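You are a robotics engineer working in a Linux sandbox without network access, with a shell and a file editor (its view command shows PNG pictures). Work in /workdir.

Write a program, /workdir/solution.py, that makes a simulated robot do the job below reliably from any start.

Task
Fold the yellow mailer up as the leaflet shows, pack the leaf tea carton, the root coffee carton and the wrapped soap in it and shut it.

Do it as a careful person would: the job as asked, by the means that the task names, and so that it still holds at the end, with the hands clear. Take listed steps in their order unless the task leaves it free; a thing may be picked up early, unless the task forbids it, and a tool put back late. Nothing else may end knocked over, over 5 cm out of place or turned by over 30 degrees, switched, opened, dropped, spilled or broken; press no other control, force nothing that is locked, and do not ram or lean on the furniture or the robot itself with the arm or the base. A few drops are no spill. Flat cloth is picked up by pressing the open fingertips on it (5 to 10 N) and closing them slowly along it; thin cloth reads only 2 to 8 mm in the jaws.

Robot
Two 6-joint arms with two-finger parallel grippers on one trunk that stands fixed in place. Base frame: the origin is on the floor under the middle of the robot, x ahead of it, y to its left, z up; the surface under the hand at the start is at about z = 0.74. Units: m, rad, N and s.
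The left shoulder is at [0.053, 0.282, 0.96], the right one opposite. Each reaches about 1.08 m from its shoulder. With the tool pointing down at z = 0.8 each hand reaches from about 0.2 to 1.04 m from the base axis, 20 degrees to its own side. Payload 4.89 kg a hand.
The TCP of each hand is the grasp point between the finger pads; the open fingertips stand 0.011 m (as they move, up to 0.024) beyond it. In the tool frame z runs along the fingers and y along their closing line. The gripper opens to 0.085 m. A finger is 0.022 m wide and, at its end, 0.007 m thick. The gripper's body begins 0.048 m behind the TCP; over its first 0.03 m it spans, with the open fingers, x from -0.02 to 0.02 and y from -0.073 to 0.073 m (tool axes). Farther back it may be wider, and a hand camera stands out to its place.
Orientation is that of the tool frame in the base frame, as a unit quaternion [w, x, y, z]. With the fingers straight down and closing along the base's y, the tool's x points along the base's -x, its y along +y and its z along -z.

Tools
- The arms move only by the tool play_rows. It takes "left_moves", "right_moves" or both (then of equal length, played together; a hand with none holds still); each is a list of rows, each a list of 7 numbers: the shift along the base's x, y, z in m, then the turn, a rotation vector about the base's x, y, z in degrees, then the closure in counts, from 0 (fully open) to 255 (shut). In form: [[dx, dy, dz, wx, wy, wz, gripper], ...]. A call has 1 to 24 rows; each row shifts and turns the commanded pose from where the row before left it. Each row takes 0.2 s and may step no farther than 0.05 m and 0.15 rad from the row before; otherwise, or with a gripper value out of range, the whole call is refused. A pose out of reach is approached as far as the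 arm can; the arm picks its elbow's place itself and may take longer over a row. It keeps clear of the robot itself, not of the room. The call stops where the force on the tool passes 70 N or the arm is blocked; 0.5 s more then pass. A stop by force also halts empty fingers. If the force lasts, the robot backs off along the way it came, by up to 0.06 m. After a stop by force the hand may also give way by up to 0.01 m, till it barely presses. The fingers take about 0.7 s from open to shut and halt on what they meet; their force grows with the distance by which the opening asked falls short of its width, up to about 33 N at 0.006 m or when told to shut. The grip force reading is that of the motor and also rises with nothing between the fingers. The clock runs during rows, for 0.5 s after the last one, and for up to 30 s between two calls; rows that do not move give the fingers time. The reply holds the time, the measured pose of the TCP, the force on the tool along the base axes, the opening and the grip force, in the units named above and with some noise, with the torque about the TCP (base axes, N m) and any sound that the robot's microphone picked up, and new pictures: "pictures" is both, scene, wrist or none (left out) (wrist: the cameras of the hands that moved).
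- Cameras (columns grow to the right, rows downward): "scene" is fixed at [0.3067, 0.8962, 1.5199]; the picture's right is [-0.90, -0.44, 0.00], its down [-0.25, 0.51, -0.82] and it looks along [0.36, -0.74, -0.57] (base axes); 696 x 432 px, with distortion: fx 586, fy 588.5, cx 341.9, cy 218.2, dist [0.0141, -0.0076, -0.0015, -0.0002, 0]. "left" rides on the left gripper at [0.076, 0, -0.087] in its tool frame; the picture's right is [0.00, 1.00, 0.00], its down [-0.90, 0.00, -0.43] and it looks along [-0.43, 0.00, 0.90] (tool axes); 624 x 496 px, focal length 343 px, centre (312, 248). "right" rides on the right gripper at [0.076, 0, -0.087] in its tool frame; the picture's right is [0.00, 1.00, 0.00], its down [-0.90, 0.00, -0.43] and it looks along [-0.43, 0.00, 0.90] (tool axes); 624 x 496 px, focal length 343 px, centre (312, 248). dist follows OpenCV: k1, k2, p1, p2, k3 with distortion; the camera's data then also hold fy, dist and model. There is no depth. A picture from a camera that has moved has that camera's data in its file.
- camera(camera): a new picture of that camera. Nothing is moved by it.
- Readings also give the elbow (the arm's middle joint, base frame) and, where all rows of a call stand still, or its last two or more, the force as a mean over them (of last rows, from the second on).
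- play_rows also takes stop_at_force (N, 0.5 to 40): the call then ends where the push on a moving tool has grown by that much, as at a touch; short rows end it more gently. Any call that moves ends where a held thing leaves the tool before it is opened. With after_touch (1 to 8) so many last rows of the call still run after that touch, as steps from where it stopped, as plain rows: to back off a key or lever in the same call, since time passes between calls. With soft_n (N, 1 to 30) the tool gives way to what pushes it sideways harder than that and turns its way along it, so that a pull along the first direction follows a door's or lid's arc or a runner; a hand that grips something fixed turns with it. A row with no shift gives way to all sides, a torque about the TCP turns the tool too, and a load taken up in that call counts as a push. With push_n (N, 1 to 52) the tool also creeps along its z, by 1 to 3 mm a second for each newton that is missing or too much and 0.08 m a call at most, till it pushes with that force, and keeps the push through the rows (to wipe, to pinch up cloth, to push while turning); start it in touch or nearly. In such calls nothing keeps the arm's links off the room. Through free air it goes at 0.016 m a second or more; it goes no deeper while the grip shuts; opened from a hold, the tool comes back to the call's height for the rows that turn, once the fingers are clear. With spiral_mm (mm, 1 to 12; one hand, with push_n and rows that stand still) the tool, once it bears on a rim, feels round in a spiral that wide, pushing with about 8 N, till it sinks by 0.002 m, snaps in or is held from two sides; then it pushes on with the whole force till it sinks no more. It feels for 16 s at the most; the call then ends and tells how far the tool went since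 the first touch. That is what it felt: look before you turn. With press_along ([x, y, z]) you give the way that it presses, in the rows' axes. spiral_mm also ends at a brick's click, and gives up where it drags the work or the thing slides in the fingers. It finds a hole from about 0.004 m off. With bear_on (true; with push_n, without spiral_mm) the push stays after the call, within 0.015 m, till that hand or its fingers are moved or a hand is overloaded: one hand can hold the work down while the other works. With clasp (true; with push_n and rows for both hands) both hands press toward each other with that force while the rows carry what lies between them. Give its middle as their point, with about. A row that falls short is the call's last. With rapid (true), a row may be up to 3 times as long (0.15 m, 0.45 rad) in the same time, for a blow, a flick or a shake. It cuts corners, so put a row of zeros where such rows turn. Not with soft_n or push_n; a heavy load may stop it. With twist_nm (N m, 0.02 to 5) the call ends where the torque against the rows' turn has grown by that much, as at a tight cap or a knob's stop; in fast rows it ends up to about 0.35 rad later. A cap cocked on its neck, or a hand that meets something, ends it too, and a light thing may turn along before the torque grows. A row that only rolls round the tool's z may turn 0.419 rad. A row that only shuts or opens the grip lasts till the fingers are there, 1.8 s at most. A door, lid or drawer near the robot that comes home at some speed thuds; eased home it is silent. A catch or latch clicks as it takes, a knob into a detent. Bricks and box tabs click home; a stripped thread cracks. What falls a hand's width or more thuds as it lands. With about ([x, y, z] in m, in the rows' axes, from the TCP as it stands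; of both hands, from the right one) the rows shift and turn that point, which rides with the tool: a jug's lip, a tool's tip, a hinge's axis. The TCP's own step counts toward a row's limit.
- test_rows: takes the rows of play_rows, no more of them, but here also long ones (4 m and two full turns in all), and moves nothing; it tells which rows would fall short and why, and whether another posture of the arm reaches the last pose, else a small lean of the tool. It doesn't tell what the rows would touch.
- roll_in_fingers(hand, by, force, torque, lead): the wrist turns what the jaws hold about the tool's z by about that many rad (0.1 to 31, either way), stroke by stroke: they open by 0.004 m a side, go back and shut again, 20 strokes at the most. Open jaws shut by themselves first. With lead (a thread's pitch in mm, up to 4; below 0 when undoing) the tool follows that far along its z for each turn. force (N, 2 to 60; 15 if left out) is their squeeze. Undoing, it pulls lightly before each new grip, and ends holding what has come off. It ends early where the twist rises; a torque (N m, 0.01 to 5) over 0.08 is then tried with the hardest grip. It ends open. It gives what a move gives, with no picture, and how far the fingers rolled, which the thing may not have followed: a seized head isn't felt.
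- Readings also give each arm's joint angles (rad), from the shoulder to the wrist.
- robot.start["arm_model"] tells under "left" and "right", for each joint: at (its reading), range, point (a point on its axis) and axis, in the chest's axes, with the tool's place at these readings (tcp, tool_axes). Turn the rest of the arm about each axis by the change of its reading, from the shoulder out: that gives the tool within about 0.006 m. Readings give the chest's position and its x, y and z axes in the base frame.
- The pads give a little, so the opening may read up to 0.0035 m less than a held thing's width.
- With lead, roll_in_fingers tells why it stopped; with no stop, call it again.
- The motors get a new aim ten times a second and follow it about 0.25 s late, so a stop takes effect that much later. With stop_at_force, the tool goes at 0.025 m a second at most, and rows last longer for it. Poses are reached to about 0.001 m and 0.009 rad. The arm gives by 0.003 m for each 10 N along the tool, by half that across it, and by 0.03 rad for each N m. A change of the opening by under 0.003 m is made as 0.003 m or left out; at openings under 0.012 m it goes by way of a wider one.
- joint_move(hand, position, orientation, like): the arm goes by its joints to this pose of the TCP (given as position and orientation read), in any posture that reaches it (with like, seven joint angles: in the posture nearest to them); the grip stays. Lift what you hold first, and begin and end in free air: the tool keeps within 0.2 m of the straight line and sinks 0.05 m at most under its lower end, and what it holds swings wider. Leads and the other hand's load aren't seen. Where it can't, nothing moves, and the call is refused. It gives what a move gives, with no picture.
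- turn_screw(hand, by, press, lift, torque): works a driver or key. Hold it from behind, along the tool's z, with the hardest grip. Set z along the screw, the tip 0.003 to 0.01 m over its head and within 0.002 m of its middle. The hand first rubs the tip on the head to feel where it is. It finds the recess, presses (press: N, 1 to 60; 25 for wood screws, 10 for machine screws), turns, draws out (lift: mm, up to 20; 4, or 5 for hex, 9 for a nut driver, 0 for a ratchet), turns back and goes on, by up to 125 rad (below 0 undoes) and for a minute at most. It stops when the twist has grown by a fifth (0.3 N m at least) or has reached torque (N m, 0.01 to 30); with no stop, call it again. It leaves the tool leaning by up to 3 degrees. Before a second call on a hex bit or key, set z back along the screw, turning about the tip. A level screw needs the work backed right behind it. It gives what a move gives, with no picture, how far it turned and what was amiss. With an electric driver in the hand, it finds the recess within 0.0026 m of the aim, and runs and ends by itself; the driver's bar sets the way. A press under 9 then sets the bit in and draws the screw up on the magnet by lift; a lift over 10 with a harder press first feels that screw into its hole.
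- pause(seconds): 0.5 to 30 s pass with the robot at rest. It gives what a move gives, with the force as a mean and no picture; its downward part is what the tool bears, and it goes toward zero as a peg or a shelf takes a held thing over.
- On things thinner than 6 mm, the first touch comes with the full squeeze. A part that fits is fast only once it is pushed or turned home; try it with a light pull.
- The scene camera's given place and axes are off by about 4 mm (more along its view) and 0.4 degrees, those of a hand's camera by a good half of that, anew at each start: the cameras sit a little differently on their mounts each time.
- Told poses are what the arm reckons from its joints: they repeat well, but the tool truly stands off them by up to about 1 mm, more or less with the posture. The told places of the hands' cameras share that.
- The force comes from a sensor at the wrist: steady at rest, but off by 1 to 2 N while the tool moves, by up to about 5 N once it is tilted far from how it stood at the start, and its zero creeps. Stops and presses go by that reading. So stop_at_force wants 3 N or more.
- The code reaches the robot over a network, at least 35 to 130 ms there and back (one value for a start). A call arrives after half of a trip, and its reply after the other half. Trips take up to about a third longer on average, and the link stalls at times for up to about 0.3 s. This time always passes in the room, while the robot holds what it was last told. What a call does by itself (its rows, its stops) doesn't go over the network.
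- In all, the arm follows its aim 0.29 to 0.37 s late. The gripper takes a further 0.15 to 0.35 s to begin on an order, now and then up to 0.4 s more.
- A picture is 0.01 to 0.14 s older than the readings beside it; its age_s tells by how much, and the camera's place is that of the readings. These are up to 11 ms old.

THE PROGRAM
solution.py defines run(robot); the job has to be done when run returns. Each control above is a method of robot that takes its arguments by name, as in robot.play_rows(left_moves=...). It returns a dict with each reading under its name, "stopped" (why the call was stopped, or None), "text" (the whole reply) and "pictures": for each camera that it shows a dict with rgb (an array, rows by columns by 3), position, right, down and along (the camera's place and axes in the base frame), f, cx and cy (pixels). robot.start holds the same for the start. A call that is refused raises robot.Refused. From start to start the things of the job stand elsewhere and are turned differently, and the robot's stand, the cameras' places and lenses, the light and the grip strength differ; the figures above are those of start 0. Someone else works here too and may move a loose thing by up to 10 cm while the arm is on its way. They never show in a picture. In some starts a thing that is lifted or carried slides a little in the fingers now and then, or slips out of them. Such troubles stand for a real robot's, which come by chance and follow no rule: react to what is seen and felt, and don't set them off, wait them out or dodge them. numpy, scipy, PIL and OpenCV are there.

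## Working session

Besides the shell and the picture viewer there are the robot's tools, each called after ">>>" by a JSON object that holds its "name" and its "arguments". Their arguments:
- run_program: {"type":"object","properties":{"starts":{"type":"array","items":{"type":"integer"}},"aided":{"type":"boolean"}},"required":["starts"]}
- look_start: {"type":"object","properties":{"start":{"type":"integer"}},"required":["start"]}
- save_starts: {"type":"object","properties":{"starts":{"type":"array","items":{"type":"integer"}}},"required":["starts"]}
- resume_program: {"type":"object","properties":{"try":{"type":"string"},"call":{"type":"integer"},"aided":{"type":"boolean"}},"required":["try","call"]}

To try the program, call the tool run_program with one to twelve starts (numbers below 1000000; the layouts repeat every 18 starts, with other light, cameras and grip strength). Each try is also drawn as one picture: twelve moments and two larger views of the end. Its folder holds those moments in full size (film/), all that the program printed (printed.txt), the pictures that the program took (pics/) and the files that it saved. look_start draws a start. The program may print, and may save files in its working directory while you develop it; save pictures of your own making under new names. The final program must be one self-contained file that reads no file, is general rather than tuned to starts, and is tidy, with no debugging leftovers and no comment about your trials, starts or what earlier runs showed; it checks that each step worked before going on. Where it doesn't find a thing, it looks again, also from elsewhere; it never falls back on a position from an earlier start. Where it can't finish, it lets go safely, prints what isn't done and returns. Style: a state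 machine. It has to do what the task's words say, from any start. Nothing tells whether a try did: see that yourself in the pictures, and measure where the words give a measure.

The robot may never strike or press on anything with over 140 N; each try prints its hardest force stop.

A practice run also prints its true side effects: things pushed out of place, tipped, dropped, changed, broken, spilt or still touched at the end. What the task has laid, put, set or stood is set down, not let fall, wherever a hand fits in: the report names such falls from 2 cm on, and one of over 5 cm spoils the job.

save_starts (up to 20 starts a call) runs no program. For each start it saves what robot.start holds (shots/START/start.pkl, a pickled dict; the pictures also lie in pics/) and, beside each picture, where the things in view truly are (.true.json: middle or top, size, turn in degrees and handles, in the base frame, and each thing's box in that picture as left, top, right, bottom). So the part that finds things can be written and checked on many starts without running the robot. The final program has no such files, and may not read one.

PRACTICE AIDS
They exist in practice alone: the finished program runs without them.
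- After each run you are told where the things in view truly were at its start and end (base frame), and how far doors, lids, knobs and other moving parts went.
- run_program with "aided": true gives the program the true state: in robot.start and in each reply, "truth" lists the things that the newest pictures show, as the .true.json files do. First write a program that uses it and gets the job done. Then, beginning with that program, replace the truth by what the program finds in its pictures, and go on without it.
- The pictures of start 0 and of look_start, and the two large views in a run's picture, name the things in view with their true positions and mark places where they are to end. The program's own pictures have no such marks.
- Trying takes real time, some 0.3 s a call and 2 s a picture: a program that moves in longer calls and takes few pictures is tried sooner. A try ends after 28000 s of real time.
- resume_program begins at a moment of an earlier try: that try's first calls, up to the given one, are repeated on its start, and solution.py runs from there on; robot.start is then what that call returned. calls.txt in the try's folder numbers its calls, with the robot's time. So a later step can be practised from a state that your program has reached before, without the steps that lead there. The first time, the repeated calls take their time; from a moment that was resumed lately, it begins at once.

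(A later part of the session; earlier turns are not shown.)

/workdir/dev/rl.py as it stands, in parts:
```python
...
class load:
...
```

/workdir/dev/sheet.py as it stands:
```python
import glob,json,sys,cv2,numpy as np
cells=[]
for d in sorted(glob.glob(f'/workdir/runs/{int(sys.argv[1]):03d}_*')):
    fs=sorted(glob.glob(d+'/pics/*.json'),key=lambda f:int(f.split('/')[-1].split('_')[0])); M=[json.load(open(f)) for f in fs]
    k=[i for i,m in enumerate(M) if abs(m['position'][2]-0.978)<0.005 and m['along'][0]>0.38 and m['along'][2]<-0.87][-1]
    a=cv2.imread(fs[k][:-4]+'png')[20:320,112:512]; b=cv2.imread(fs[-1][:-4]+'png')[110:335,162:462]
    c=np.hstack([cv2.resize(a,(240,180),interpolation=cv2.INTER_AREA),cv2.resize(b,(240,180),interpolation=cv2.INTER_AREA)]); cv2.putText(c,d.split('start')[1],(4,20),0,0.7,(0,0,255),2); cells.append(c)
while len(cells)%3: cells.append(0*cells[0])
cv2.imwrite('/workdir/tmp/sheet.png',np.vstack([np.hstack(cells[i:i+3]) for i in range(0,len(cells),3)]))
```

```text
truly, parts that move: yellow mailer right front ear turns from 90 (shut) to 0 (open) degrees: -0 at the start, -34.8 to 159.7 on the way, 89.5 at the end; yellow mailer left front ear turns from 90 (shut) to 0 (open) degrees: -0 at the start, -34.8 to 158.5 on the way, 89.5 at the end; yellow mailer right inner wall turns from 90 (shut) to 0 (open) degrees: 0 at the start, 0 to 107.6 on the way, 85.4 at the end; yellow mailer left inner wall turns from 90 (shut) to 0 (open) degrees: 0 at the start, 0 to 108.6 on the way, 91.2 at the end; yellow mailer right wall top turns from 90 (shut) to 0 (open) degrees: 0 at the start, -0.1 to 99.1 on the way, 94.9 at the end; yellow mailer left wall top turns from 90 (shut) to 0 (open) degrees: 0 at the start, -0.1 to 98.4 on the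 way, 88.1 at the end; yellow mailer left outer wall turns from 90 (shut) to 0 (open) degrees: -0 at the start, -0 to 90.4 on the way, 89.5 at the end; yellow mailer right outer wall turns from 90 (shut) to 0 (open) degrees: -0 at the start, -0 to 90.4 on the way, 89.6 at the end
The mailer is folded, packed and shut.

start 78: the program ran to its end; ended at 734 s after 468 calls; force stops 0; side effects: none; picture: runs/054_start78/film.png
truly, at the start (base frame, m): yellow mailer middle [0.776, 0.22, 0.741], turned -115.0 degrees; leaf tea carton middle [0.798, 0.549, 0.75], turned -77.0 degrees; yellow mailer inside top [0.78, 0.218, 0.743], turned -115.0 degrees; root coffee carton middle [0.914, -0.135, 0.75], turned -103.0 degrees; wrapped soap middle [0.787, -0.072, 0.749], turned 2.0 degrees; yellow mailer front wall middle [0.699, 0.255, 0.741], turned to 0.0 degrees (shut 90.0, open 0.0); yellow mailer left front ear middle [0.75, 0.362, 0.741], turned to -0.0 degrees (shut 90.0, open 0.0); yellow mailer right inner wall middle [0.694, 0.041, 0.741], turned to 0.0 degrees (shut 90.0, open 0.0); yellow mailer right front ear middle [0.651, 0.146, 0.741], turned to -0.0 degrees (shut 90.0, open 0.0); yellow mailer right wall top middle [0.708, 0.071, 0.741], turned to 0.0 degrees (shut 90.0, open 0.0); yellow mailer left outer wall middle [0.83, 0.337, 0.741], turned to -0.0 degrees (shut 90.0, open 0.0); yellow mailer left wall top middle [0.844, 0.368, 0.741], turned to 0.0 degrees (shut 90.0, open 0.0); yellow mailer right outer wall middle [0.722, 0.102, 0.741], turned to -0.0 degrees (shut 90.0, open 0.0); yellow mailer left inner wall middle [0.858, 0.398, 0.741], turned to 0.0 degrees (shut 90.0, open 0.0); yellow mailer right back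 ear middle [0.802, 0.077, 0.741], turned to 0.0 degrees (shut 90.0, open 0.0); yellow mailer back wall middle [0.853, 0.184, 0.741], turned to -0.0 degrees (shut 90.0, open 0.0)
truly, at the end (base frame, m): yellow mailer middle [0.723, 0.213, 0.741], turned -90.0 degrees; yellow mailer left wall top middle [0.723, 0.308, 0.802], turned to 91.6 degrees (shut 90.0, open 0.0); yellow mailer right wall top middle [0.723, 0.118, 0.802], turned to 93.8 degrees (shut 90.0, open 0.0); yellow mailer left outer wall middle [0.723, 0.311, 0.772], turned to 89.6 degrees (shut 90.0, open 0.0); yellow mailer right outer wall middle [0.723, 0.114, 0.772], turned to 89.6 degrees (shut 90.0, open 0.0); yellow mailer left inner wall middle [0.723, 0.304, 0.772], turned to 87.8 degrees (shut 90.0, open 0.0); yellow mailer left lid wing middle [0.724, 0.298, 0.779], turned to 94.1 degrees (shut 90.0, open 0.0); yellow mailer right lid wing middle [0.724, 0.127, 0.779], turned to 93.1 degrees (shut 90.0, open 0.0); yellow mailer right inner wall middle [0.723, 0.121, 0.772], turned to 85.5 degrees (shut 90.0, open 0.0); yellow mailer lid middle [0.724, 0.213, 0.801], turned to 90.3 degrees (shut 90.0, open 0.0); yellow mailer tuck flap middle [0.672, 0.213, 0.773], turned to 89.3 degrees (shut 90.0, open 0.0); yellow mailer back wall middle [0.777, 0.213, 0.772], turned to 91.2 degrees (shut 90.0, open 0.0); yellow mailer front wall middle [0.669, 0.213, 0.772], turned to 89.2 degrees (shut 90.0, open 0.0); crank knob middle [0.772, -0.325, 0.754], turned -90.0 degrees; knurled nut middle [0.862, -0.325, 0.748], turned -90.0 degrees; mill drawer middle [0.753, -0.405, 0.758], turned -90.0 degrees
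truly, parts that move: yellow mailer front wall turns from 90 (shut) to 0 (open) degrees: 0 at the start, -2.9 to 147.5 on the way, 89.2 at the end; yellow mailer left front ear turns from 90 (shut) to 0 (open) degrees: -0 at the start, -29.3 to 161.2 on the way, 89.5 at the end; yellow mailer right inner wall turns from 90 (shut) to 0 (open) degrees: 0 at the start, 0 to 108.2 on the way, 85.5 at the end; yellow mailer right front ear turns from 90 (shut) to 0 (open) degrees: -0 at the start, -29.3 to 158.8 on the way, 89.5 at the end; yellow mailer right wall top turns from 90 (shut) to 0 (open) degrees: 0 at the start, -0.1 to 99.2 on the way, 93.8 at the end; yellow mailer left outer wall turns from 90 (shut) to 0 (open) degrees: -0 at the start, -0 to 90.3 on the way, 89.6 at the end; yellow mailer left wall top turns from 90 (shut) to 0 (open) degrees: 0 at the start, -0.1 to 97.5 on the way, 91.6 at the end; yellow mailer right outer wall turns from 90 (shut) to 0 (open) degrees: -0 at the start, -0 to 90.4 on the way, 89.6 at the end
The mailer is folded, packed and shut.

start 79: the program ran to its end; ended at 747 s after 459 calls; force stops 0; side effects: none; picture: runs/054_start79/film.png
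truly, at the start (base frame, m): yellow mailer middle [0.782, -0.031, 0.741], turned -90.0 degrees; leaf tea carton middle [0.649, 0.2, 0.75], turned -147.0 degrees; yellow mailer inside top [0.786, -0.031, 0.743], turned -90.0 degrees; root coffee carton middle [0.659, -0.32, 0.75], turned -73.0 degrees; wrapped soap middle [0.975, -0.256, 0.749], turned -53.0 degrees; yellow mailer right front ear middle [0.7, -0.15, 0.741], turned to -0.0 degrees (shut 90.0, open 0.0); yellow mailer right inner wall middle [0.783, -0.227, 0.741], turned to 0.0 degrees (shut 90.0, open 0.0); yellow mailer left front ear middle [0.698, 0.087, 0.741], turned to -0.0 degrees (shut 90.0, open 0.0); yellow mailer right wall top middle [0.783, -0.194, 0.741], turned to 0.0 degrees (shut 90.0, open 0.0); yellow mailer right outer wall middle [0.783, -0.16, 0.741], turned to -0.0 degrees (shut 90.0, open 0.0); yellow mailer left inner wall middle [0.781, 0.165, 0.741], turned to 0.0 degrees (shut 90.0, open 0.0); yellow mailer left wall top middle [0.781, 0.132, 0.741], turned to 0.0 degrees (shut 90.0, open 0.0); crank knob middle [0.722, -0.525, 0.754], turned -90.0 degrees; yellow mailer left outer wall middle [0.781, 0.098, 0.741], turned to -0.0 degrees (shut 90.0, open 0.0); yellow mailer front wall middle [0.698, -0.032, 0.741], turned to 0.0 degrees (shut 90.0, open 0.0); yellow mailer right back ear middle [0.866, -0.149, 0.741], turned to 0.0 degrees (shut 90.0, open 0.0)
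truly, at the end (base frame, m): yellow mailer right wall top middle [0.674, -0.121, 0.802], turned to 91.5 degrees (shut 90.0, open 0.0); yellow mailer left wall top middle [0.671, 0.069, 0.802], turned to 93.9 degrees (shut 90.0, open 0.0); yellow mailer right outer wall middle [0.674, -0.125, 0.772], turned to 89.6 degrees (shut 90.0, open 0.0); yellow mailer left outer wall middle [0.671, 0.072, 0.772], turned to 89.6 degrees (shut 90.0, open 0.0); yellow mailer right inner wall middle [0.674, -0.118, 0.772], turned to 87.8 degrees (shut 90.0, open 0.0); yellow mailer right lid wing middle [0.675, -0.113, 0.778], turned to 91.9 degrees (shut 90.0, open 0.0); yellow mailer left lid wing middle [0.672, 0.061, 0.778], turned to 89.3 degrees (shut 90.0, open 0.0); yellow mailer left inner wall middle [0.671, 0.065, 0.772], turned to 85.5 degrees (shut 90.0, open 0.0); yellow mailer lid middle [0.673, -0.026, 0.8], turned to 91.3 degrees (shut 90.0, open 0.0); yellow mailer tuck flap middle [0.621, -0.027, 0.771], turned to 88.3 degrees (shut 90.0, open 0.0); yellow mailer front wall middle [0.618, -0.027, 0.772], turned to 89.2 degrees (shut 90.0, open 0.0); yellow mailer back wall middle [0.726, -0.025, 0.772], turned to 91.2 degrees (shut 90.0, open 0.0); crank knob middle [0.722, -0.525, 0.754], turned -90.0 degrees; knurled nut middle [0.812, -0.525, 0.748], turned -90.0 degrees; mill drawer middle [0.703, -0.605, 0.758], turned -90.0 degrees; mill hopper middle [0.897, -0.58, 0.765], turned -90.0 degrees
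truly, parts that move: yellow mailer right front ear turns from 90 (shut) to 0 (open) degrees: -0 at the start, -41.3 to 156.9 on the way, 89.5 at the end; yellow mailer right inner wall turns from 90 (shut) to 0 (open) degrees: 0 at the start, 0 to 109.2 on the way, 87.8 at the end; yellow mailer left front ear turns from 90 (shut) to 0 (open) degrees: -0 at the start, -41.3 to 152.3 on the way, 89.5 at the end; yellow mailer right wall top turns from 90 (shut) to 0 (open) degrees: 0 at the start, -0.1 to 98.2 on the way, 91.5 at the end; yellow mailer right outer wall turns from 90 (shut) to 0 (open) degrees: -0 at the start, -0 to 90.4 on the way, 89.6 at the end; yellow mailer left inner wall turns from 90 (shut) to 0 (open) degrees: 0 at the start, 0 to 109 on the way, 85.5 at the end; yellow mailer left wall top turns from 90 (shut) to 0 (open) degrees: 0 at the start, -0.1 to 98.9 on the way, 93.9 at the end; yellow mailer left outer wall turns from 90 (shut) to 0 (open) degrees: -0 at the start, -0 to 90.4 on the way, 89.6 at the end
The mailer is folded, packed and shut.

start 90: the program ran to its end; ended at 735 s after 439 calls; force stops 0; side effects: none; picture: runs/054_start90/film.png
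truly, at the start (base frame, m): yellow mailer middle [0.706, -0.007, 0.741], turned -101.0 degrees; leaf tea carton middle [0.751, 0.276, 0.75], turned 69.0 degrees; yellow mailer inside top [0.71, -0.007, 0.743], turned -101.0 degrees; root coffee carton middle [0.77, -0.295, 0.75], turned -79.0 degrees; wrapped soap middle [0.885, -0.233, 0.749], turned 38.0 degrees; yellow mailer right inner wall middle [0.667, -0.199, 0.741], turned to 0.0 degrees (shut 90.0, open 0.0); yellow mailer right wall top middle [0.674, -0.166, 0.741], turned to 0.0 degrees (shut 90.0, open 0.0); yellow mailer right outer wall middle [0.68, -0.133, 0.741], turned to -0.0 degrees (shut 90.0, open 0.0); yellow mailer right front ear middle [0.601, -0.106, 0.741], turned to -0.0 degrees (shut 90.0, open 0.0); yellow mailer left front ear middle [0.648, 0.126, 0.741], turned to -0.0 degrees (shut 90.0, open 0.0); crank knob middle [0.722, -0.475, 0.754], turned -90.0 degrees; yellow mailer right back ear middle [0.764, -0.139, 0.741], turned to 0.0 degrees (shut 90.0, open 0.0); yellow mailer left inner wall middle [0.745, 0.186, 0.741], turned to 0.0 degrees (shut 90.0, open 0.0); yellow mailer left wall top middle [0.739, 0.153, 0.741], turned to 0.0 degrees (shut 90.0, open 0.0); yellow mailer left outer wall middle [0.732, 0.12, 0.741], turned to -0.0 degrees (shut 90.0, open 0.0); yellow mailer front wall middle [0.624, 0.01, 0.741], turned to -0.0 degrees (shut 90.0, open 0.0)
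truly, at the end (base frame, m): yellow mailer left wall top middle [0.673, 0.095, 0.802], turned to 94.9 degrees (shut 90.0, open 0.0); yellow mailer right wall top middle [0.675, -0.095, 0.803], turned to 84.6 degrees (shut 90.0, open 0.0); yellow mailer left outer wall middle [0.673, 0.099, 0.772], turned to 89.6 degrees (shut 90.0, open 0.0); yellow mailer right outer wall middle [0.675, -0.099, 0.772], turned to 89.6 degrees (shut 90.0, open 0.0); yellow mailer right inner wall middle [0.675, -0.091, 0.773], turned to 94.7 degrees (shut 90.0, open 0.0); yellow mailer left inner wall middle [0.673, 0.092, 0.772], turned to 85.4 degrees (shut 90.0, open 0.0); yellow mailer left lid wing middle [0.674, 0.086, 0.778], turned to 92.3 degrees (shut 90.0, open 0.0); yellow mailer right lid wing middle [0.676, -0.086, 0.778], turned to 92.1 degrees (shut 90.0, open 0.0); yellow mailer lid middle [0.674, 0.0, 0.8], turned to 91.3 degrees (shut 90.0, open 0.0); yellow mailer back wall middle [0.727, 0.001, 0.772], turned to 91.2 degrees (shut 90.0, open 0.0); yellow mailer tuck flap middle [0.623, -0.001, 0.771], turned to 88.3 degrees (shut 90.0, open 0.0); yellow mailer front wall middle [0.62, -0.001, 0.772], turned to 89.2 degrees (shut 90.0, open 0.0); crank knob middle [0.722, -0.475, 0.754], turned -90.0 degrees; knurled nut middle [0.812, -0.475, 0.748], turned -90.0 degrees; mill drawer middle [0.703, -0.555, 0.758], turned -90.0 degrees; mill hopper middle [0.897, -0.53, 0.765], turned -90.0 degrees
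truly, parts that move: yellow mailer right inner wall turns from 90 (shut) to 0 (open) degrees: 0 at the start, 0 to 109.2 on the way, 94.7 at the end; yellow mailer right wall top turns from 90 (shut) to 0 (open) degrees: 0 at the start, -0.1 to 94.6 on the way, 84.6 at the end; yellow mailer right outer wall turns from 90 (shut) to 0 (open) degrees: -0 at the start, -0 to 90.4 on the way, 89.6 at the end; yellow mailer right front ear turns from 90 (shut) to 0 (open) degrees: -0 at the start, -45.1 to 156.5 on the way, 89.5 at the end; yellow mailer left front ear turns from 90 (shut) to 0 (open) degrees: -0 at the start, -45.1 to 158.1 on the way, 89.5 at the end; yellow mailer right back ear turns from 90 (shut) to 0 (open) degrees: 0 at the start, -33.5 to 149.4 on the way, 89.5 at the end; yellow mailer left inner wall turns from 90 (shut) to 0 (open) degrees: 0 at the start, 0 to 109.2 on the way, 85.4 at the end; yellow mailer left wall top turns from 90 (shut) to 0 (open) degrees: 0 at the start, -0.1 to 99.1 on the way, 94.9 at the end
The mailer is folded, packed and shut.

start 80: the program ran to its end; ended at 737 s after 468 calls; force stops 0; side effects: none; picture: runs/054_start80/film.png
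truly, at the start (base frame, m): yellow mailer middle [0.754, 0.049, 0.741], turned -97.0 degrees; leaf tea carton middle [0.681, 0.331, 0.75], turned 164.0 degrees; yellow mailer inside top [0.758, 0.048, 0.743], turned -97.0 degrees; root coffee carton middle [0.694, -0.244, 0.75], turned 153.0 degrees; wrapped soap middle [0.922, -0.177, 0.749], turned 75.0 degrees; yellow mailer left front ear middle [0.686, 0.177, 0.741], turned to -0.0 degrees (shut 90.0, open 0.0); yellow mailer left inner wall middle [0.777, 0.244, 0.741], turned to 0.0 degrees (shut 90.0, open 0.0); yellow mailer left wall top middle [0.773, 0.211, 0.741], turned to 0.0 degrees (shut 90.0, open 0.0); yellow mailer left outer wall middle [0.769, 0.177, 0.741], turned to -0.0 degrees (shut 90.0, open 0.0); yellow mailer front wall middle [0.67, 0.059, 0.741], turned to 0.0 degrees (shut 90.0, open 0.0); yellow mailer right front ear middle [0.657, -0.059, 0.741], turned to -0.0 degrees (shut 90.0, open 0.0); yellow mailer left back ear middle [0.851, 0.157, 0.741], turned to 0.0 degrees (shut 90.0, open 0.0); yellow mailer right inner wall middle [0.73, -0.146, 0.741], turned to 0.0 degrees (shut 90.0, open 0.0); yellow mailer right wall top middle [0.734, -0.113, 0.741], turned to 0.0 degrees (shut 90.0, open 0.0); yellow mailer right outer wall middle [0.738, -0.079, 0.741], turned to -0.0 degrees (shut 90.0, open 0.0); yellow mailer back wall middle [0.838, 0.039, 0.741], turned to -0.0 degrees (shut 90.0, open 0.0)
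truly, at the end (base frame, m): yellow mailer left wall top middle [0.677, 0.129, 0.802], turned to 91.5 degrees (shut 90.0, open 0.0); yellow mailer right wall top middle [0.674, -0.061, 0.802], turned to 93.5 degrees (shut 90.0, open 0.0); yellow mailer left outer wall middle [0.677, 0.133, 0.772], turned to 89.6 degrees (shut 90.0, open 0.0); yellow mailer right outer wall middle [0.674, -0.064, 0.772], turned to 89.6 degrees (shut 90.0, open 0.0); yellow mailer left inner wall middle [0.677, 0.126, 0.772], turned to 87.8 degrees (shut 90.0, open 0.0); yellow mailer left lid wing middle [0.678, 0.121, 0.778], turned to 91.8 degrees (shut 90.0, open 0.0); yellow mailer right inner wall middle [0.674, -0.057, 0.772], turned to 85.8 degrees (shut 90.0, open 0.0); yellow mailer right lid wing middle [0.675, -0.052, 0.778], turned to 92.8 degrees (shut 90.0, open 0.0); yellow mailer lid middle [0.676, 0.034, 0.8], turned to 91.4 degrees (shut 90.0, open 0.0); crank knob middle [0.722, -0.425, 0.754], turned -90.0 degrees; yellow mailer tuck flap middle [0.624, 0.035, 0.771], turned to 88.2 degrees (shut 90.0, open 0.0); yellow mailer front wall middle [0.621, 0.035, 0.772], turned to 89.3 degrees (shut 90.0, open 0.0); yellow mailer back wall middle [0.729, 0.033, 0.772], turned to 91.1 degrees (shut 90.0, open 0.0); knurled nut middle [0.812, -0.425, 0.748], turned -90.0 degrees; mill drawer middle [0.703, -0.505, 0.758], turned -90.0 degrees; mill hopper middle [0.897, -0.48, 0.765], turned -90.0 degrees
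truly, parts that move: yellow mailer left front ear turns from 90 (shut) to 0 (open) degrees: -0 at the start, -27.9 to 158.2 on the way, 89.5 at the end; yellow mailer left inner wall turns from 90 (shut) to 0 (open) degrees: 0 at the start, 0 to 109.3 on the way, 87.8 at the end; yellow mailer left wall top turns from 90 (shut) to 0 (open) degrees: 0 at the start, -0.1 to 96.7 on the way, 91.5 at the end; yellow mailer left outer wall turns from 90 (shut) to 0 (open) degrees: -0 at the start, -0.1 to 90.4 on the way, 89.6 at the end; yellow mailer front wall turns from 90 (shut) to 0 (open) degrees: 0 at the start, -3.3 to 147.1 on the way, 89.3 at the end; yellow mailer right front ear turns from 90 (shut) to 0 (open) degrees: -0 at the start, -27.9 to 165.1 on the way, 89.5 at the end; yellow mailer left back ear turns from 90 (shut) to 0 (open) degrees: 0 at the start, -60 to 153.6 on the way, 89.5 at the end; yellow mailer right inner wall turns from 90 (shut) to 0 (open) degrees: 0 at the start, 0 to 108.7 on the way, 85.8 at the end
Setback while packing the goods: the leaf tea carton slipped out of the fingers.
Setback while packing the goods: the wrapped soap slipped out of the fingers.
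The mailer is folded, packed and shut.

start 81: the program ran to its end; ended at 715 s after 423 calls; force stops 0; side effects: none; picture: runs/054_start81/film.png
truly, at the start (base frame, m): yellow mailer middle [0.736, 0.125, 0.741], turned -111.0 degrees; leaf tea carton middle [0.9, 0.383, 0.75], turned 174.0 degrees; yellow mailer inside top [0.74, 0.123, 0.743], turned -111.0 degrees; root coffee carton middle [0.682, -0.168, 0.75], turned 1.0 degrees; wrapped soap middle [0.947, -0.106, 0.749], turned 152.0 degrees; yellow mailer front wall middle [0.657, 0.155, 0.741], turned to 0.0 degrees (shut 90.0, open 0.0); yellow mailer right inner wall middle [0.665, -0.058, 0.741], turned to 0.0 degrees (shut 90.0, open 0.0); yellow mailer left front ear middle [0.701, 0.265, 0.741], turned to -0.0 degrees (shut 90.0, open 0.0); yellow mailer right wall top middle [0.677, -0.027, 0.741], turned to 0.0 degrees (shut 90.0, open 0.0); crank knob middle [0.722, -0.325, 0.754], turned -90.0 degrees; yellow mailer right front ear middle [0.616, 0.044, 0.741], turned to -0.0 degrees (shut 90.0, open 0.0); yellow mailer right outer wall middle [0.689, 0.004, 0.741], turned to -0.0 degrees (shut 90.0, open 0.0); yellow mailer left outer wall middle [0.782, 0.245, 0.741], turned to -0.0 degrees (shut 90.0, open 0.0); mill drawer middle [0.703, -0.405, 0.758], turned -90.0 degrees; yellow mailer left wall top middle [0.795, 0.277, 0.741], turned to 0.0 degrees (shut 90.0, open 0.0); yellow mailer left inner wall middle [0.807, 0.308, 0.741], turned to 0.0 degrees (shut 90.0, open 0.0)
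truly, at the end (base frame, m): yellow mailer middle [0.673, 0.12, 0.742], turned -90.0 degrees; yellow mailer left wall top middle [0.674, 0.215, 0.803], turned to 86.2 degrees (shut 90.0, open 0.0); yellow mailer right wall top middle [0.673, 0.024, 0.802], turned to 94.9 degrees (shut 90.0, open 0.0); yellow mailer left outer wall middle [0.674, 0.218, 0.772], turned to 89.6 degrees (shut 90.0, open 0.0); yellow mailer right outer wall middle [0.673, 0.021, 0.772], turned to 89.6 degrees (shut 90.0, open 0.0); yellow mailer left inner wall middle [0.674, 0.211, 0.773], turned to 93.2 degrees (shut 90.0, open 0.0); yellow mailer left lid wing middle [0.674, 0.204, 0.778], turned to 96.9 degrees (shut 90.0, open 0.0); yellow mailer right inner wall middle [0.673, 0.028, 0.772], turned to 85.3 degrees (shut 90.0, open 0.0); yellow mailer right lid wing middle [0.674, 0.034, 0.778], turned to 92.5 degrees (shut 90.0, open 0.0); crank knob middle [0.722, -0.325, 0.754], turned -90.0 degrees; yellow mailer lid middle [0.674, 0.12, 0.8], turned to 91.3 degrees (shut 90.0, open 0.0); yellow mailer back wall middle [0.727, 0.12, 0.772], turned to 91.2 degrees (shut 90.0, open 0.0); yellow mailer tuck flap middle [0.622, 0.12, 0.771], turned to 88.3 degrees (shut 90.0, open 0.0); yellow mailer front wall middle [0.619, 0.12, 0.772], turned to 89.2 degrees (shut 90.0, open 0.0); knurled nut middle [0.812, -0.325, 0.748], turned -90.0 degrees; mill drawer middle [0.703, -0.405, 0.758], turned -90.0 degrees
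truly, parts that move: yellow mailer front wall turns from 90 (shut) to 0 (open) degrees: 0 at the start, -2.9 to 148.3 on the way, 89.2 at the end; yellow mailer right inner wall turns from 90 (shut) to 0 (open) degrees: 0 at the start, 0 to 105.9 on the way, 85.3 at the end; yellow mailer left front ear turns from 90 (shut) to 0 (open) degrees: -0 at the start, -32.7 to 159.5 on the way, 89.5 at the end; yellow mailer right wall top turns from 90 (shut) to 0 (open) degrees: 0 at the start, -0.1 to 99.1 on the way, 94.9 at the end; yellow mailer right front ear turns from 90 (shut) to 0 (open) degrees: -0 at the start, -32.7 to 159.2 on the way, 89.5 at the end; yellow mailer right outer wall turns from 90 (shut) to 0 (open) degrees: -0 at the start, -0 to 90.4 on the way, 89.6 at the end; yellow mailer left outer wall turns from 90 (shut) to 0 (open) degrees: -0 at the start, -0 to 90.4 on the way, 89.6 at the end; yellow mailer left wall top turns from 90 (shut) to 0 (open) degrees: 0 at the start, -0.1 to 95.5 on the way, 86.2 at the end
The mailer is folded, packed and shut.

start 82: the program ran to its end; ended at 719 s after 416 calls; force stops 0; side effects: none; picture: runs/054_start82/film.png
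truly, at the start (base frame, m): yellow mailer middle [0.772, 0.152, 0.741], turned -85.0 degrees; leaf tea carton middle [0.992, 0.375, 0.75], turned 24.0 degrees; yellow mailer inside top [0.776, 0.153, 0.743], turned -85.0 degrees; root coffee carton middle [0.789, -0.168, 0.75], turned -173.0 degrees; wrapped soap middle [0.947, -0.05, 0.749], turned -126.0 degrees; yellow mailer left inner wall middle [0.755, 0.348, 0.741], turned to 0.0 degrees (shut 90.0, open 0.0); yellow mailer left wall top middle [0.758, 0.315, 0.741], turned to 0.0 degrees (shut 90.0, open 0.0); yellow mailer left front ear middle [0.679, 0.263, 0.741], turned to -0.0 degrees (shut 90.0, open 0.0); yellow mailer left outer wall middle [0.761, 0.281, 0.741], turned to -0.0 degrees (shut 90.0, open 0.0); yellow mailer right front ear middle [0.699, 0.027, 0.741], turned to -0.0 degrees (shut 90.0, open 0.0); yellow mailer right inner wall middle [0.789, -0.043, 0.741], turned to 0.0 degrees (shut 90.0, open 0.0); yellow mailer right wall top middle [0.786, -0.01, 0.741], turned to 0.0 degrees (shut 90.0, open 0.0); yellow mailer left back ear middle [0.844, 0.278, 0.741], turned to 0.0 degrees (shut 90.0, open 0.0); yellow mailer right outer wall middle [0.783, 0.024, 0.741], turned to -0.0 degrees (shut 90.0, open 0.0); yellow mailer front wall middle [0.688, 0.145, 0.741], turned to 0.0 degrees (shut 90.0, open 0.0); crank knob middle [0.772, -0.325, 0.754], turned -90.0 degrees
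truly, at the end (base frame, m): yellow mailer right wall top middle [0.722, 0.051, 0.802], turned to 94.9 degrees (shut 90.0, open 0.0); yellow mailer left wall top middle [0.723, 0.241, 0.803], turned to 88.4 degrees (shut 90.0, open 0.0); yellow mailer right outer wall middle [0.722, 0.048, 0.772], turned to 89.6 degrees (shut 90.0, open 0.0); yellow mailer left outer wall middle [0.723, 0.245, 0.772], turned to 89.5 degrees (shut 90.0, open 0.0); yellow mailer right inner wall middle [0.722, 0.054, 0.772], turned to 85.4 degrees (shut 90.0, open 0.0); yellow mailer right lid wing middle [0.723, 0.06, 0.778], turned to 91.9 degrees (shut 90.0, open 0.0); yellow mailer left inner wall middle [0.723, 0.237, 0.773], turned to 90.9 degrees (shut 90.0, open 0.0); yellow mailer left lid wing middle [0.724, 0.232, 0.778], turned to 92.8 degrees (shut 90.0, open 0.0); yellow mailer lid middle [0.723, 0.146, 0.8], turned to 91.2 degrees (shut 90.0, open 0.0); yellow mailer back wall middle [0.776, 0.146, 0.772], turned to 91.2 degrees (shut 90.0, open 0.0); yellow mailer front wall middle [0.668, 0.146, 0.772], turned to 89.2 degrees (shut 90.0, open 0.0); crank knob middle [0.772, -0.325, 0.754], turned -90.0 degrees; knurled nut middle [0.862, -0.325, 0.748], turned -90.0 degrees; mill drawer middle [0.753, -0.405, 0.758], turned -90.0 degrees; mill hopper middle [0.947, -0.38, 0.765], turned -90.0 degrees
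truly, parts that move: yellow mailer left inner wall turns from 90 (shut) to 0 (open) degrees: 0 at the start, 0 to 108.5 on the way, 90.9 at the end; yellow mailer left wall top turns from 90 (shut) to 0 (open) degrees: 0 at the start, -0.1 to 98.7 on the way, 88.4 at the end; yellow mailer left front ear turns from 90 (shut) to 0 (open) degrees: -0 at the start, -41.8 to 156.1 on the way, 89.5 at the end; yellow mailer left outer wall turns from 90 (shut) to 0 (open) degrees: -0 at the start, -0 to 90.3 on the way, 89.5 at the end; yellow mailer right front ear turns from 90 (shut) to 0 (open) degrees: -0 at the start, -41.8 to 158.7 on the way, 89.5 at the end; yellow mailer right inner wall turns from 90 (shut) to 0 (open) degrees: 0 at the start, 0 to 106.6 on the way, 85.4 at the end; yellow mailer right wall top turns from 90 (shut) to 0 (open) degrees: 0 at the start, -0.1 to 98.6 on the way, 94.9 at the end; yellow mailer left back ear turns from 90 (shut) to 0 (open) degrees: 0 at the start, -47.4 to 154.7 on the way, 89.5 at the end
The mailer is folded, packed and shut.

start 83: the program ran to its end; ended at 731 s after 447 calls; force stops 0; side effects: none; picture: runs/054_start83/film.png
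truly, at the start (base frame, m): yellow mailer middle [0.77, 0.107, 0.741], turned -118.0 degrees; leaf tea carton middle [0.735, 0.371, 0.75], turned 110.0 degrees; yellow mailer inside top [0.773, 0.105, 0.743], turned -118.0 degrees; root coffee carton middle [0.964, -0.152, 0.75], turned -48.0 degrees; wrapped soap middle [0.759, -0.144, 0.749], turned -89.0 degrees; yellow mailer right inner wall middle [0.676, -0.066, 0.741], turned to 0.0 degrees (shut 90.0, open 0.0); yellow mailer front wall middle [0.695, 0.147, 0.741], turned to 0.0 degrees (shut 90.0, open 0.0); yellow mailer left front ear middle [0.753, 0.25, 0.741], turned to -0.0 degrees (shut 90.0, open 0.0); yellow mailer right wall top middle [0.692, -0.037, 0.741], turned to 0.0 degrees (shut 90.0, open 0.0); yellow mailer right outer wall middle [0.708, -0.007, 0.741], turned to -0.0 degrees (shut 90.0, open 0.0); yellow mailer right front ear middle [0.64, 0.042, 0.741], turned to -0.0 degrees (shut 90.0, open 0.0); yellow mailer left outer wall middle [0.831, 0.22, 0.741], turned to -0.0 degrees (shut 90.0, open 0.0); crank knob middle [0.772, -0.375, 0.754], turned -90.0 degrees; yellow mailer left wall top middle [0.847, 0.25, 0.741], turned to 0.0 degrees (shut 90.0, open 0.0); yellow mailer right back ear middle [0.786, -0.037, 0.741], turned to 0.0 degrees (shut 90.0, open 0.0); yellow mailer left inner wall middle [0.863, 0.279, 0.741], turned to 0.0 degrees (shut 90.0, open 0.0)
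truly, at the end (base frame, m): yellow mailer left wall top middle [0.725, 0.203, 0.803], turned to 86.3 degrees (shut 90.0, open 0.0); yellow mailer right wall top middle [0.727, 0.013, 0.802], turned to 94.9 degrees (shut 90.0, open 0.0); yellow mailer left outer wall middle [0.724, 0.206, 0.772], turned to 89.6 degrees (shut 90.0, open 0.0); yellow mailer right outer wall middle [0.727, 0.009, 0.772], turned to 89.6 degrees (shut 90.0, open 0.0); yellow mailer left inner wall middle [0.725, 0.199, 0.773], turned to 93.0 degrees (shut 90.0, open 0.0); yellow mailer right inner wall middle [0.727, 0.016, 0.772], turned to 85.4 degrees (shut 90.0, open 0.0); yellow mailer left lid wing middle [0.726, 0.193, 0.778], turned to 94.0 degrees (shut 90.0, open 0.0); yellow mailer right lid wing middle [0.728, 0.022, 0.778], turned to 93.2 degrees (shut 90.0, open 0.0); yellow mailer lid middle [0.726, 0.108, 0.8], turned to 91.4 degrees (shut 90.0, open 0.0); yellow mailer back wall middle [0.779, 0.108, 0.772], turned to 91.1 degrees (shut 90.0, open 0.0); yellow mailer tuck flap middle [0.674, 0.107, 0.771], turned to 88.2 degrees (shut 90.0, open 0.0); yellow mailer front wall middle [0.671, 0.107, 0.772], turned to 89.3 degrees (shut 90.0, open 0.0); crank knob middle [0.772, -0.375, 0.754], turned -90.0 degrees; knurled nut middle [0.862, -0.375, 0.748], turned -90.0 degrees; mill drawer middle [0.753, -0.455, 0.758], turned -90.0 degrees; mill hopper middle [0.947, -0.43, 0.765], turned -90.0 degrees
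truly, parts that move: yellow mailer right inner wall turns from 90 (shut) to 0 (open) degrees: 0 at the start, 0 to 106.5 on the way, 85.4 at the end; yellow mailer front wall turns from 90 (shut) to 0 (open) degrees: 0 at the start, -3 to 152.7 on the way, 89.3 at the end; yellow mailer left front ear turns from 90 (shut) to 0 (open) degrees: -0 at the start, -50.3 to 154.8 on the way, 89.5 at the end; yellow mailer right wall top turns from 90 (shut) to 0 (open) degrees: 0 at the start, -0.1 to 98.8 on the way, 94.9 at the end; yellow mailer right outer wall turns from 90 (shut) to 0 (open) degrees: -0 at the start, -0 to 90.4 on the way, 89.6 at the end; yellow mailer right front ear turns from 90 (shut) to 0 (open) degrees: -0 at the start, -50.3 to 158.1 on the way, 89.5 at the end; yellow mailer left outer wall turns from 90 (shut) to 0 (open) degrees: -0 at the start, -0 to 90 on the way, 89.6 at the end; yellow mailer left wall top turns from 90 (shut) to 0 (open) degrees: 0 at the start, -0.1 to 98.4 on the way, 86.3 at the end
The mailer is folded, packed and shut.

start 84: the program ran to its end; ended at 727 s after 442 calls; force stops 0; side effects: none; picture: runs/054_start84/film.png
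truly, at the start (base frame, m): yellow mailer middle [0.746, -0.083, 0.741], turned -100.0 degrees; leaf tea carton middle [0.788, 0.2, 0.75], turned -14.0 degrees; yellow mailer inside top [0.75, -0.084, 0.743], turned -100.0 degrees; root coffee carton middle [0.694, -0.37, 0.75], turned 76.0 degrees; wrapped soap middle [0.904, -0.327, 0.749], turned -179.0 degrees; yellow mailer left front ear middle [0.685, 0.048, 0.741], turned to -0.0 degrees (shut 90.0, open 0.0); yellow mailer front wall middle [0.663, -0.068, 0.741], turned to 0.0 degrees (shut 90.0, open 0.0); yellow mailer right inner wall middle [0.711, -0.276, 0.741], turned to 0.0 degrees (shut 90.0, open 0.0); yellow mailer left wall top middle [0.774, 0.077, 0.741], turned to 0.0 degrees (shut 90.0, open 0.0); yellow mailer left outer wall middle [0.768, 0.044, 0.741], turned to -0.0 degrees (shut 90.0, open 0.0); yellow mailer left inner wall middle [0.78, 0.11, 0.741], turned to 0.0 degrees (shut 90.0, open 0.0); yellow mailer right front ear middle [0.643, -0.185, 0.741], turned to -0.0 degrees (shut 90.0, open 0.0); yellow mailer right wall top middle [0.717, -0.243, 0.741], turned to 0.0 degrees (shut 90.0, open 0.0); yellow mailer right outer wall middle [0.723, -0.21, 0.741], turned to -0.0 degrees (shut 90.0, open 0.0); crank knob middle [0.722, -0.525, 0.754], turned -90.0 degrees; yellow mailer right back ear middle [0.807, -0.215, 0.741], turned to 0.0 degrees (shut 90.0, open 0.0)
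truly, at the end (base frame, m): yellow mailer right wall top middle [0.676, -0.17, 0.803], turned to 88.5 degrees (shut 90.0, open 0.0); yellow mailer left wall top middle [0.674, 0.021, 0.802], turned to 94.9 degrees (shut 90.0, open 0.0); yellow mailer right outer wall middle [0.676, -0.173, 0.772], turned to 89.5 degrees (shut 90.0, open 0.0); yellow mailer left outer wall middle [0.674, 0.024, 0.772], turned to 89.6 degrees (shut 90.0, open 0.0); yellow mailer right inner wall middle [0.676, -0.166, 0.773], turned to 90.8 degrees (shut 90.0, open 0.0); yellow mailer right lid wing middle [0.676, -0.16, 0.779], turned to 94.0 degrees (shut 90.0, open 0.0); yellow mailer left lid wing middle [0.675, 0.012, 0.779], turned to 91.4 degrees (shut 90.0, open 0.0); yellow mailer left inner wall middle [0.674, 0.018, 0.772], turned to 85.4 degrees (shut 90.0, open 0.0); yellow mailer lid middle [0.675, -0.074, 0.801], turned to 90.2 degrees (shut 90.0, open 0.0); crank knob middle [0.722, -0.525, 0.754], turned -90.0 degrees; yellow mailer tuck flap middle [0.624, -0.075, 0.773], turned to 89.4 degrees (shut 90.0, open 0.0); yellow mailer front wall middle [0.621, -0.075, 0.772], turned to 89.1 degrees (shut 90.0, open 0.0); yellow mailer back wall middle [0.728, -0.074, 0.772], turned to 91.2 degrees (shut 90.0, open 0.0); knurled nut middle [0.812, -0.525, 0.748], turned -90.0 degrees; mill drawer middle [0.703, -0.605, 0.758], turned -90.0 degrees; mill hopper middle [0.897, -0.58, 0.765], turned -90.0 degrees
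truly, parts that move: yellow mailer left front ear turns from 90 (shut) to 0 (open) degrees: -0 at the start, -47.3 to 155.3 on the way, 89.5 at the end; yellow mailer front wall turns from 90 (shut) to 0 (open) degrees: 0 at the start, -2.9 to 151.9 on the way, 89.1 at the end; yellow mailer right inner wall turns from 90 (shut) to 0 (open) degrees: 0 at the start, 0 to 108.6 on the way, 90.8 at the end; yellow mailer left wall top turns from 90 (shut) to 0 (open) degrees: 0 at the start, -0.1 to 99.2 on the way, 94.9 at the end; yellow mailer left outer wall turns from 90 (shut) to 0 (open) degrees: -0 at the start, -0 to 90.4 on the way, 89.6 at the end; yellow mailer left inner wall turns from 90 (shut) to 0 (open) degrees: 0 at the start, 0 to 108.4 on the way, 85.4 at the end; yellow mailer right front ear turns from 90 (shut) to 0 (open) degrees: -0 at the start, -47.3 to 159.7 on the way, 89.5 at the end; yellow mailer right wall top turns from 90 (shut) to 0 (open) degrees: 0 at the start, -0.1 to 98.6 on the way, 88.5 at the end
The mailer is folded, packed and shut.

start 85: the program ran to its end; ended at 724 s after 456 calls; force stops 0; side effects: none; picture: runs/054_start85/film.png
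truly, at the start (base frame, m): yellow mailer middle [0.746, 0.081, 0.741], turned -104.0 degrees; leaf tea carton middle [0.669, 0.309, 0.75], turned 71.0 degrees; yellow mailer inside top [0.75, 0.08, 0.743], turned -104.0 degrees; root coffee carton middle [0.664, -0.228, 0.75], turned -154.0 degrees; wrapped soap middle [0.887, -0.157, 0.749], turned 119.0 degrees; crank knob middle [0.722, -0.375, 0.754], turned -90.0 degrees; mill drawer middle [0.703, -0.455, 0.758], turned -90.0 degrees; knurled nut middle [0.812, -0.375, 0.748], turned -90.0 degrees; yellow mailer right inner wall middle [0.7, -0.11, 0.741], turned to 0.0 degrees (shut 90.0, open 0.0); yellow mailer right wall top middle [0.708, -0.078, 0.741], turned to 0.0 degrees (shut 90.0, open 0.0); yellow mailer left front ear middle [0.693, 0.216, 0.741], turned to -0.0 degrees (shut 90.0, open 0.0); yellow mailer right outer wall middle [0.716, -0.045, 0.741], turned to -0.0 degrees (shut 90.0, open 0.0); mill hopper middle [0.897, -0.43, 0.765], turned -90.0 degrees; yellow mailer right front ear middle [0.637, -0.015, 0.741], turned to -0.0 degrees (shut 90.0, open 0.0); yellow mailer front wall middle [0.664, 0.1, 0.741], turned to 0.0 degrees (shut 90.0, open 0.0); yellow mailer right back ear middle [0.799, -0.054, 0.741], turned to 0.0 degrees (shut 90.0, open 0.0)
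truly, at the end (base frame, m): yellow mailer middle [0.674, 0.08, 0.742], turned -89.0 degrees; yellow mailer right wall top middle [0.675, -0.015, 0.802], turned to 94.9 degrees (shut 90.0, open 0.0); yellow mailer left wall top middle [0.673, 0.175, 0.803], turned to 88.0 degrees (shut 90.0, open 0.0); yellow mailer right outer wall middle [0.675, -0.018, 0.772], turned to 89.6 degrees (shut 90.0, open 0.0); yellow mailer left outer wall middle [0.673, 0.179, 0.772], turned to 89.5 degrees (shut 90.0, open 0.0); yellow mailer right lid wing middle [0.675, -0.007, 0.778], turned to 89.7 degrees (shut 90.0, open 0.0); yellow mailer right inner wall middle [0.674, -0.012, 0.772], turned to 85.5 degrees (shut 90.0, open 0.0); yellow mailer left inner wall middle [0.673, 0.172, 0.773], turned to 91.3 degrees (shut 90.0, open 0.0); yellow mailer left lid wing middle [0.674, 0.167, 0.778], turned to 91.5 degrees (shut 90.0, open 0.0); yellow mailer lid middle [0.674, 0.08, 0.8], turned to 91.3 degrees (shut 90.0, open 0.0); crank knob middle [0.722, -0.375, 0.754], turned -90.0 degrees; yellow mailer tuck flap middle [0.622, 0.08, 0.771], turned to 88.3 degrees (shut 90.0, open 0.0); yellow mailer front wall middle [0.619, 0.08, 0.772], turned to 89.2 degrees (shut 90.0, open 0.0); yellow mailer back wall middle [0.727, 0.081, 0.772], turned to 91.2 degrees (shut 90.0, open 0.0); knurled nut middle [0.812, -0.375, 0.748], turned -90.0 degrees; mill drawer middle [0.703, -0.455, 0.758], turned -90.0 degrees
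truly, parts that move: yellow mailer right inner wall turns from 90 (shut) to 0 (open) degrees: 0 at the start, 0 to 108.3 on the way, 85.5 at the end; yellow mailer right wall top turns from 90 (shut) to 0 (open) degrees: 0 at the start, -0.1 to 98.5 on the way, 94.9 at the end; yellow mailer left front ear turns from 90 (shut) to 0 (open) degrees: -0 at the start, -42.3 to 158.4 on the way, 89.5 at the end; yellow mailer right outer wall turns from 90 (shut) to 0 (open) degrees: -0 at the start, -0 to 90.4 on the way, 89.6 at the end; yellow mailer right front ear turns from 90 (shut) to 0 (open) degrees: -0 at the start, -42.3 to 158.5 on the way, 89.5 at the end; yellow mailer front wall turns from 90 (shut) to 0 (open) degrees: 0 at the start, -2.9 to 150.6 on the way, 89.2 at the end; yellow mailer right back ear turns from 90 (shut) to 0 (open) degrees: 0 at the start, -16.9 to 155 on the way, 89.5 at the end; yellow mailer left wall top turns from 90 (shut) to 0 (open) degrees: 0 at the start, -0.1 to 98 on the way, 88 at the end
The mailer is folded, packed and shut.
```

```bash
cd /workdir && cp solution.py tmp/sol_054.py && rm -rf tmp/src_054 && cp -r src tmp/src_054 && python3 dev/sheet.py 54 && ls runs/054_start80/pics | wc -l
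```

```text
378
```

View /workdir/tmp/sheet.png

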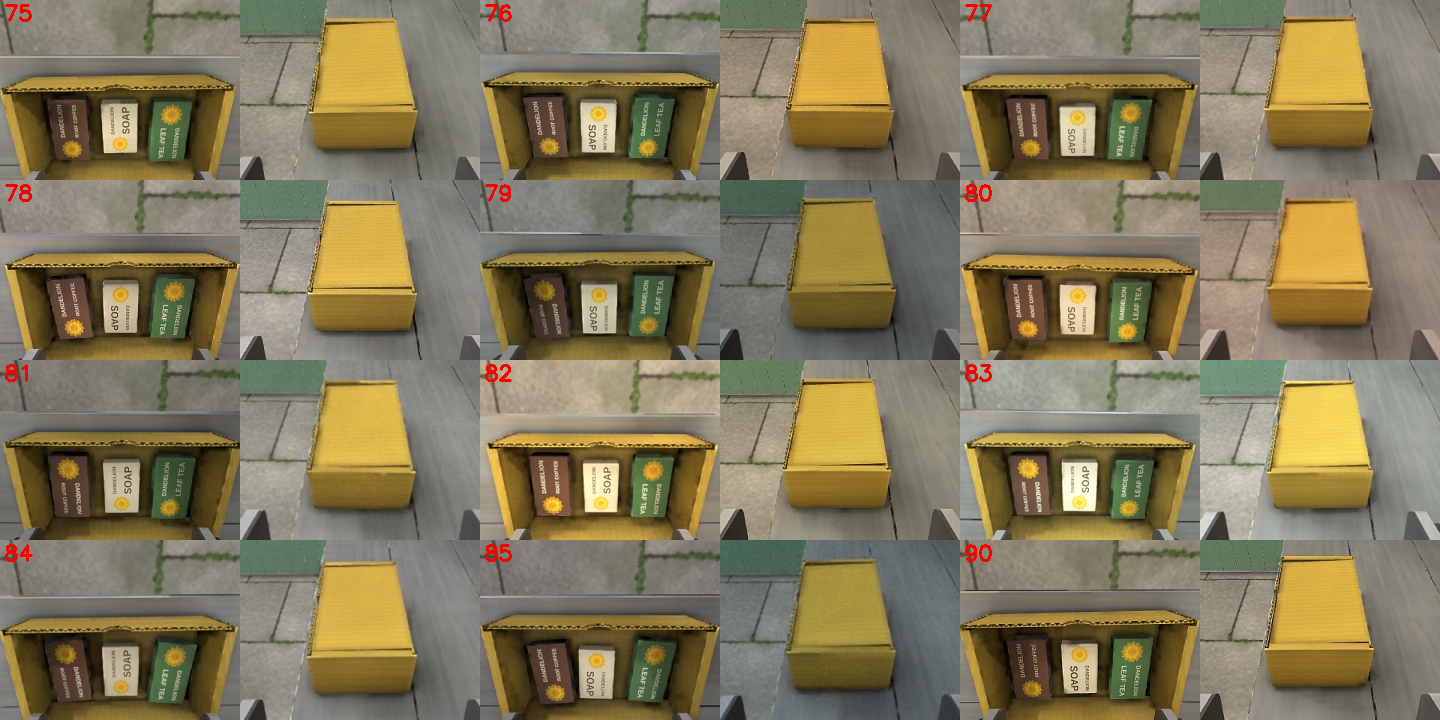

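View /workdir/runs/054_start80/film.png

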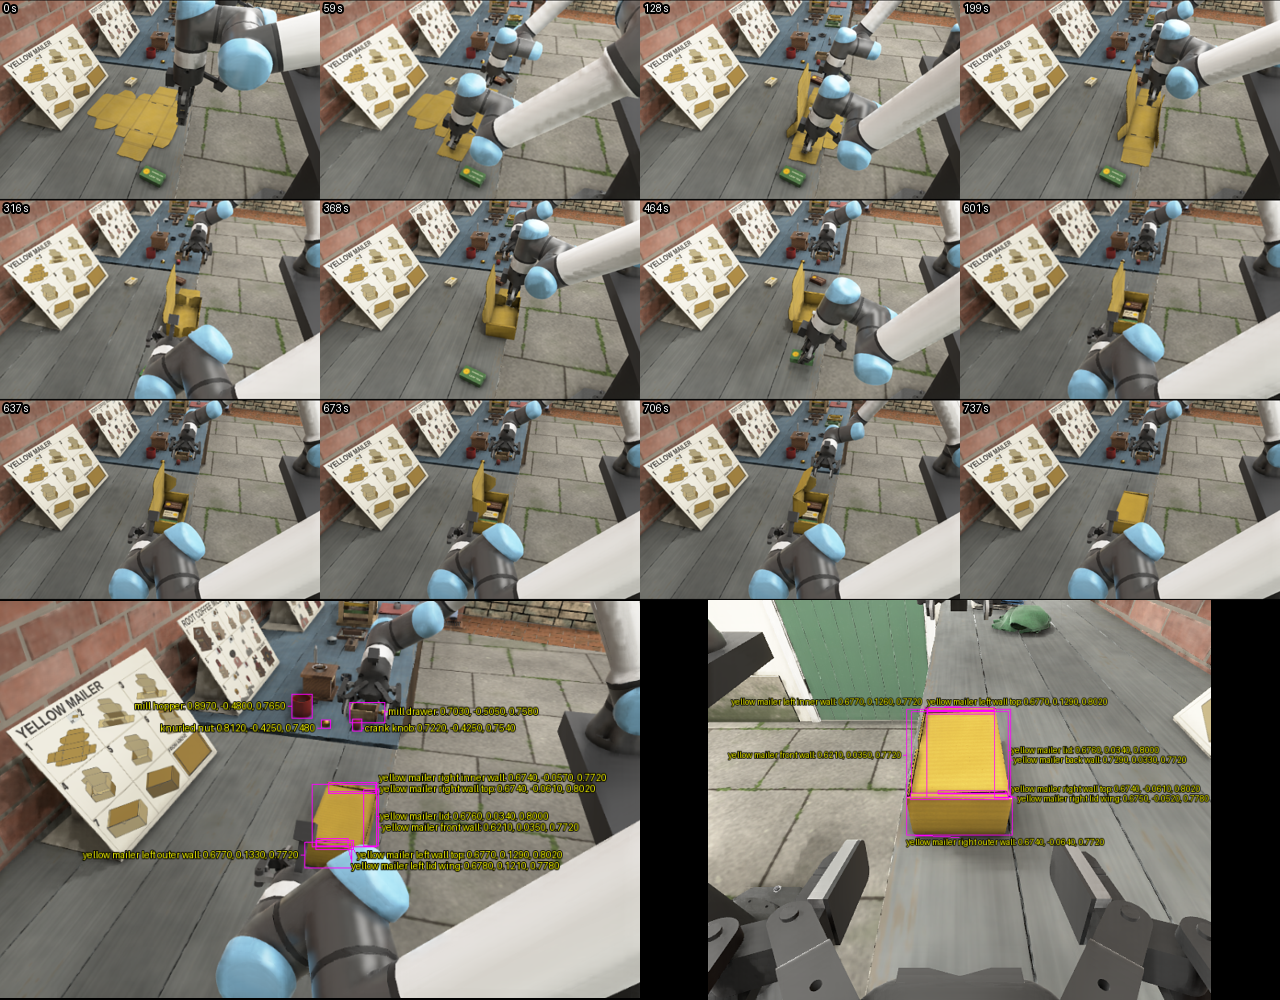

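```bash
cd /workdir && for s in 75 80; do echo "== $s"; grep -v -E "s (camera|play_rows|pause|test_rows)$" runs/054_start$s/calls.txt | head; done; python3 - <<'EOF'
import glob,json
for s in (75,80):
    fs=sorted(glob.glob(f'/workdir/runs/054_start{s}/pics/*.json'),key=lambda f:int(f.split('/')[-1].split('_')[0]))
    print('==',s,len(fs))
    for f in fs[-140:-50]:
        m=json.load(open(f))
        if 'scene' not in f and m['position'][2]<0.93: print(f.split('/')[-1],[round(v,3) for v in m['position']],m.get('clock',''))
EOF
```

```text
== 75
== 80
== 75 184
113_right.json [0.561, -0.213, 0.832] 
116_left.json [0.565, 0.156, 0.834] 
117_right.json [0.56, -0.212, 0.832] 
134_right.json [0.582, -0.064, 0.825] 
157_left.json [0.523, 0.154, 0.833] 
158_right.json [0.524, -0.213, 0.832] 
161_left.json [0.516, 0.154, 0.833] 
162_right.json [0.518, -0.215, 0.832] 
178_right.json [0.529, -0.075, 0.84] 
210_left.json [0.533, 0.018, 0.841] 
242_left.json [0.533, 0.018, 0.84] 
270_right.json [0.532, -0.076, 0.841] 
300_left.json [0.732, 0.367, 0.868] 
305_left.json [0.552, 0.211, 0.858] 
307_left.json [0.552, 0.211, 0.858] 
327_right.json [0.622, -0.311, 0.868] 
343_right.json [0.622, -0.311, 0.869] 
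348_right.json [0.558, -0.27, 0.86] 
351_right.json [0.559, -0.27, 0.86] 
== 80 189
135_left.json [0.583, 0.069, 0.825] 
159_left.json [0.524, 0.22, 0.832] 
160_right.json [0.525, -0.149, 0.832] 
163_left.json [0.519, 0.221, 0.832] 
164_right.json [0.518, -0.149, 0.832] 
179_left.json [0.53, 0.081, 0.841] 
212_right.json [0.532, -0.011, 0.84] 
244_right.json [0.533, -0.011, 0.84] 
269_left.json [0.532, 0.08, 0.841] 
300_left.json [0.577, 0.357, 0.869] 
316_left.json [0.559, 0.312, 0.87] 
321_left.json [0.553, 0.273, 0.86] 
323_left.json [0.553, 0.273, 0.86] 
342_right.json [0.601, -0.196, 0.868] 
347_right.json [0.557, -0.203, 0.859] 
350_right.json [0.557, -0.203, 0.859] 
369_right.json [0.891, -0.278, 0.869] 
```

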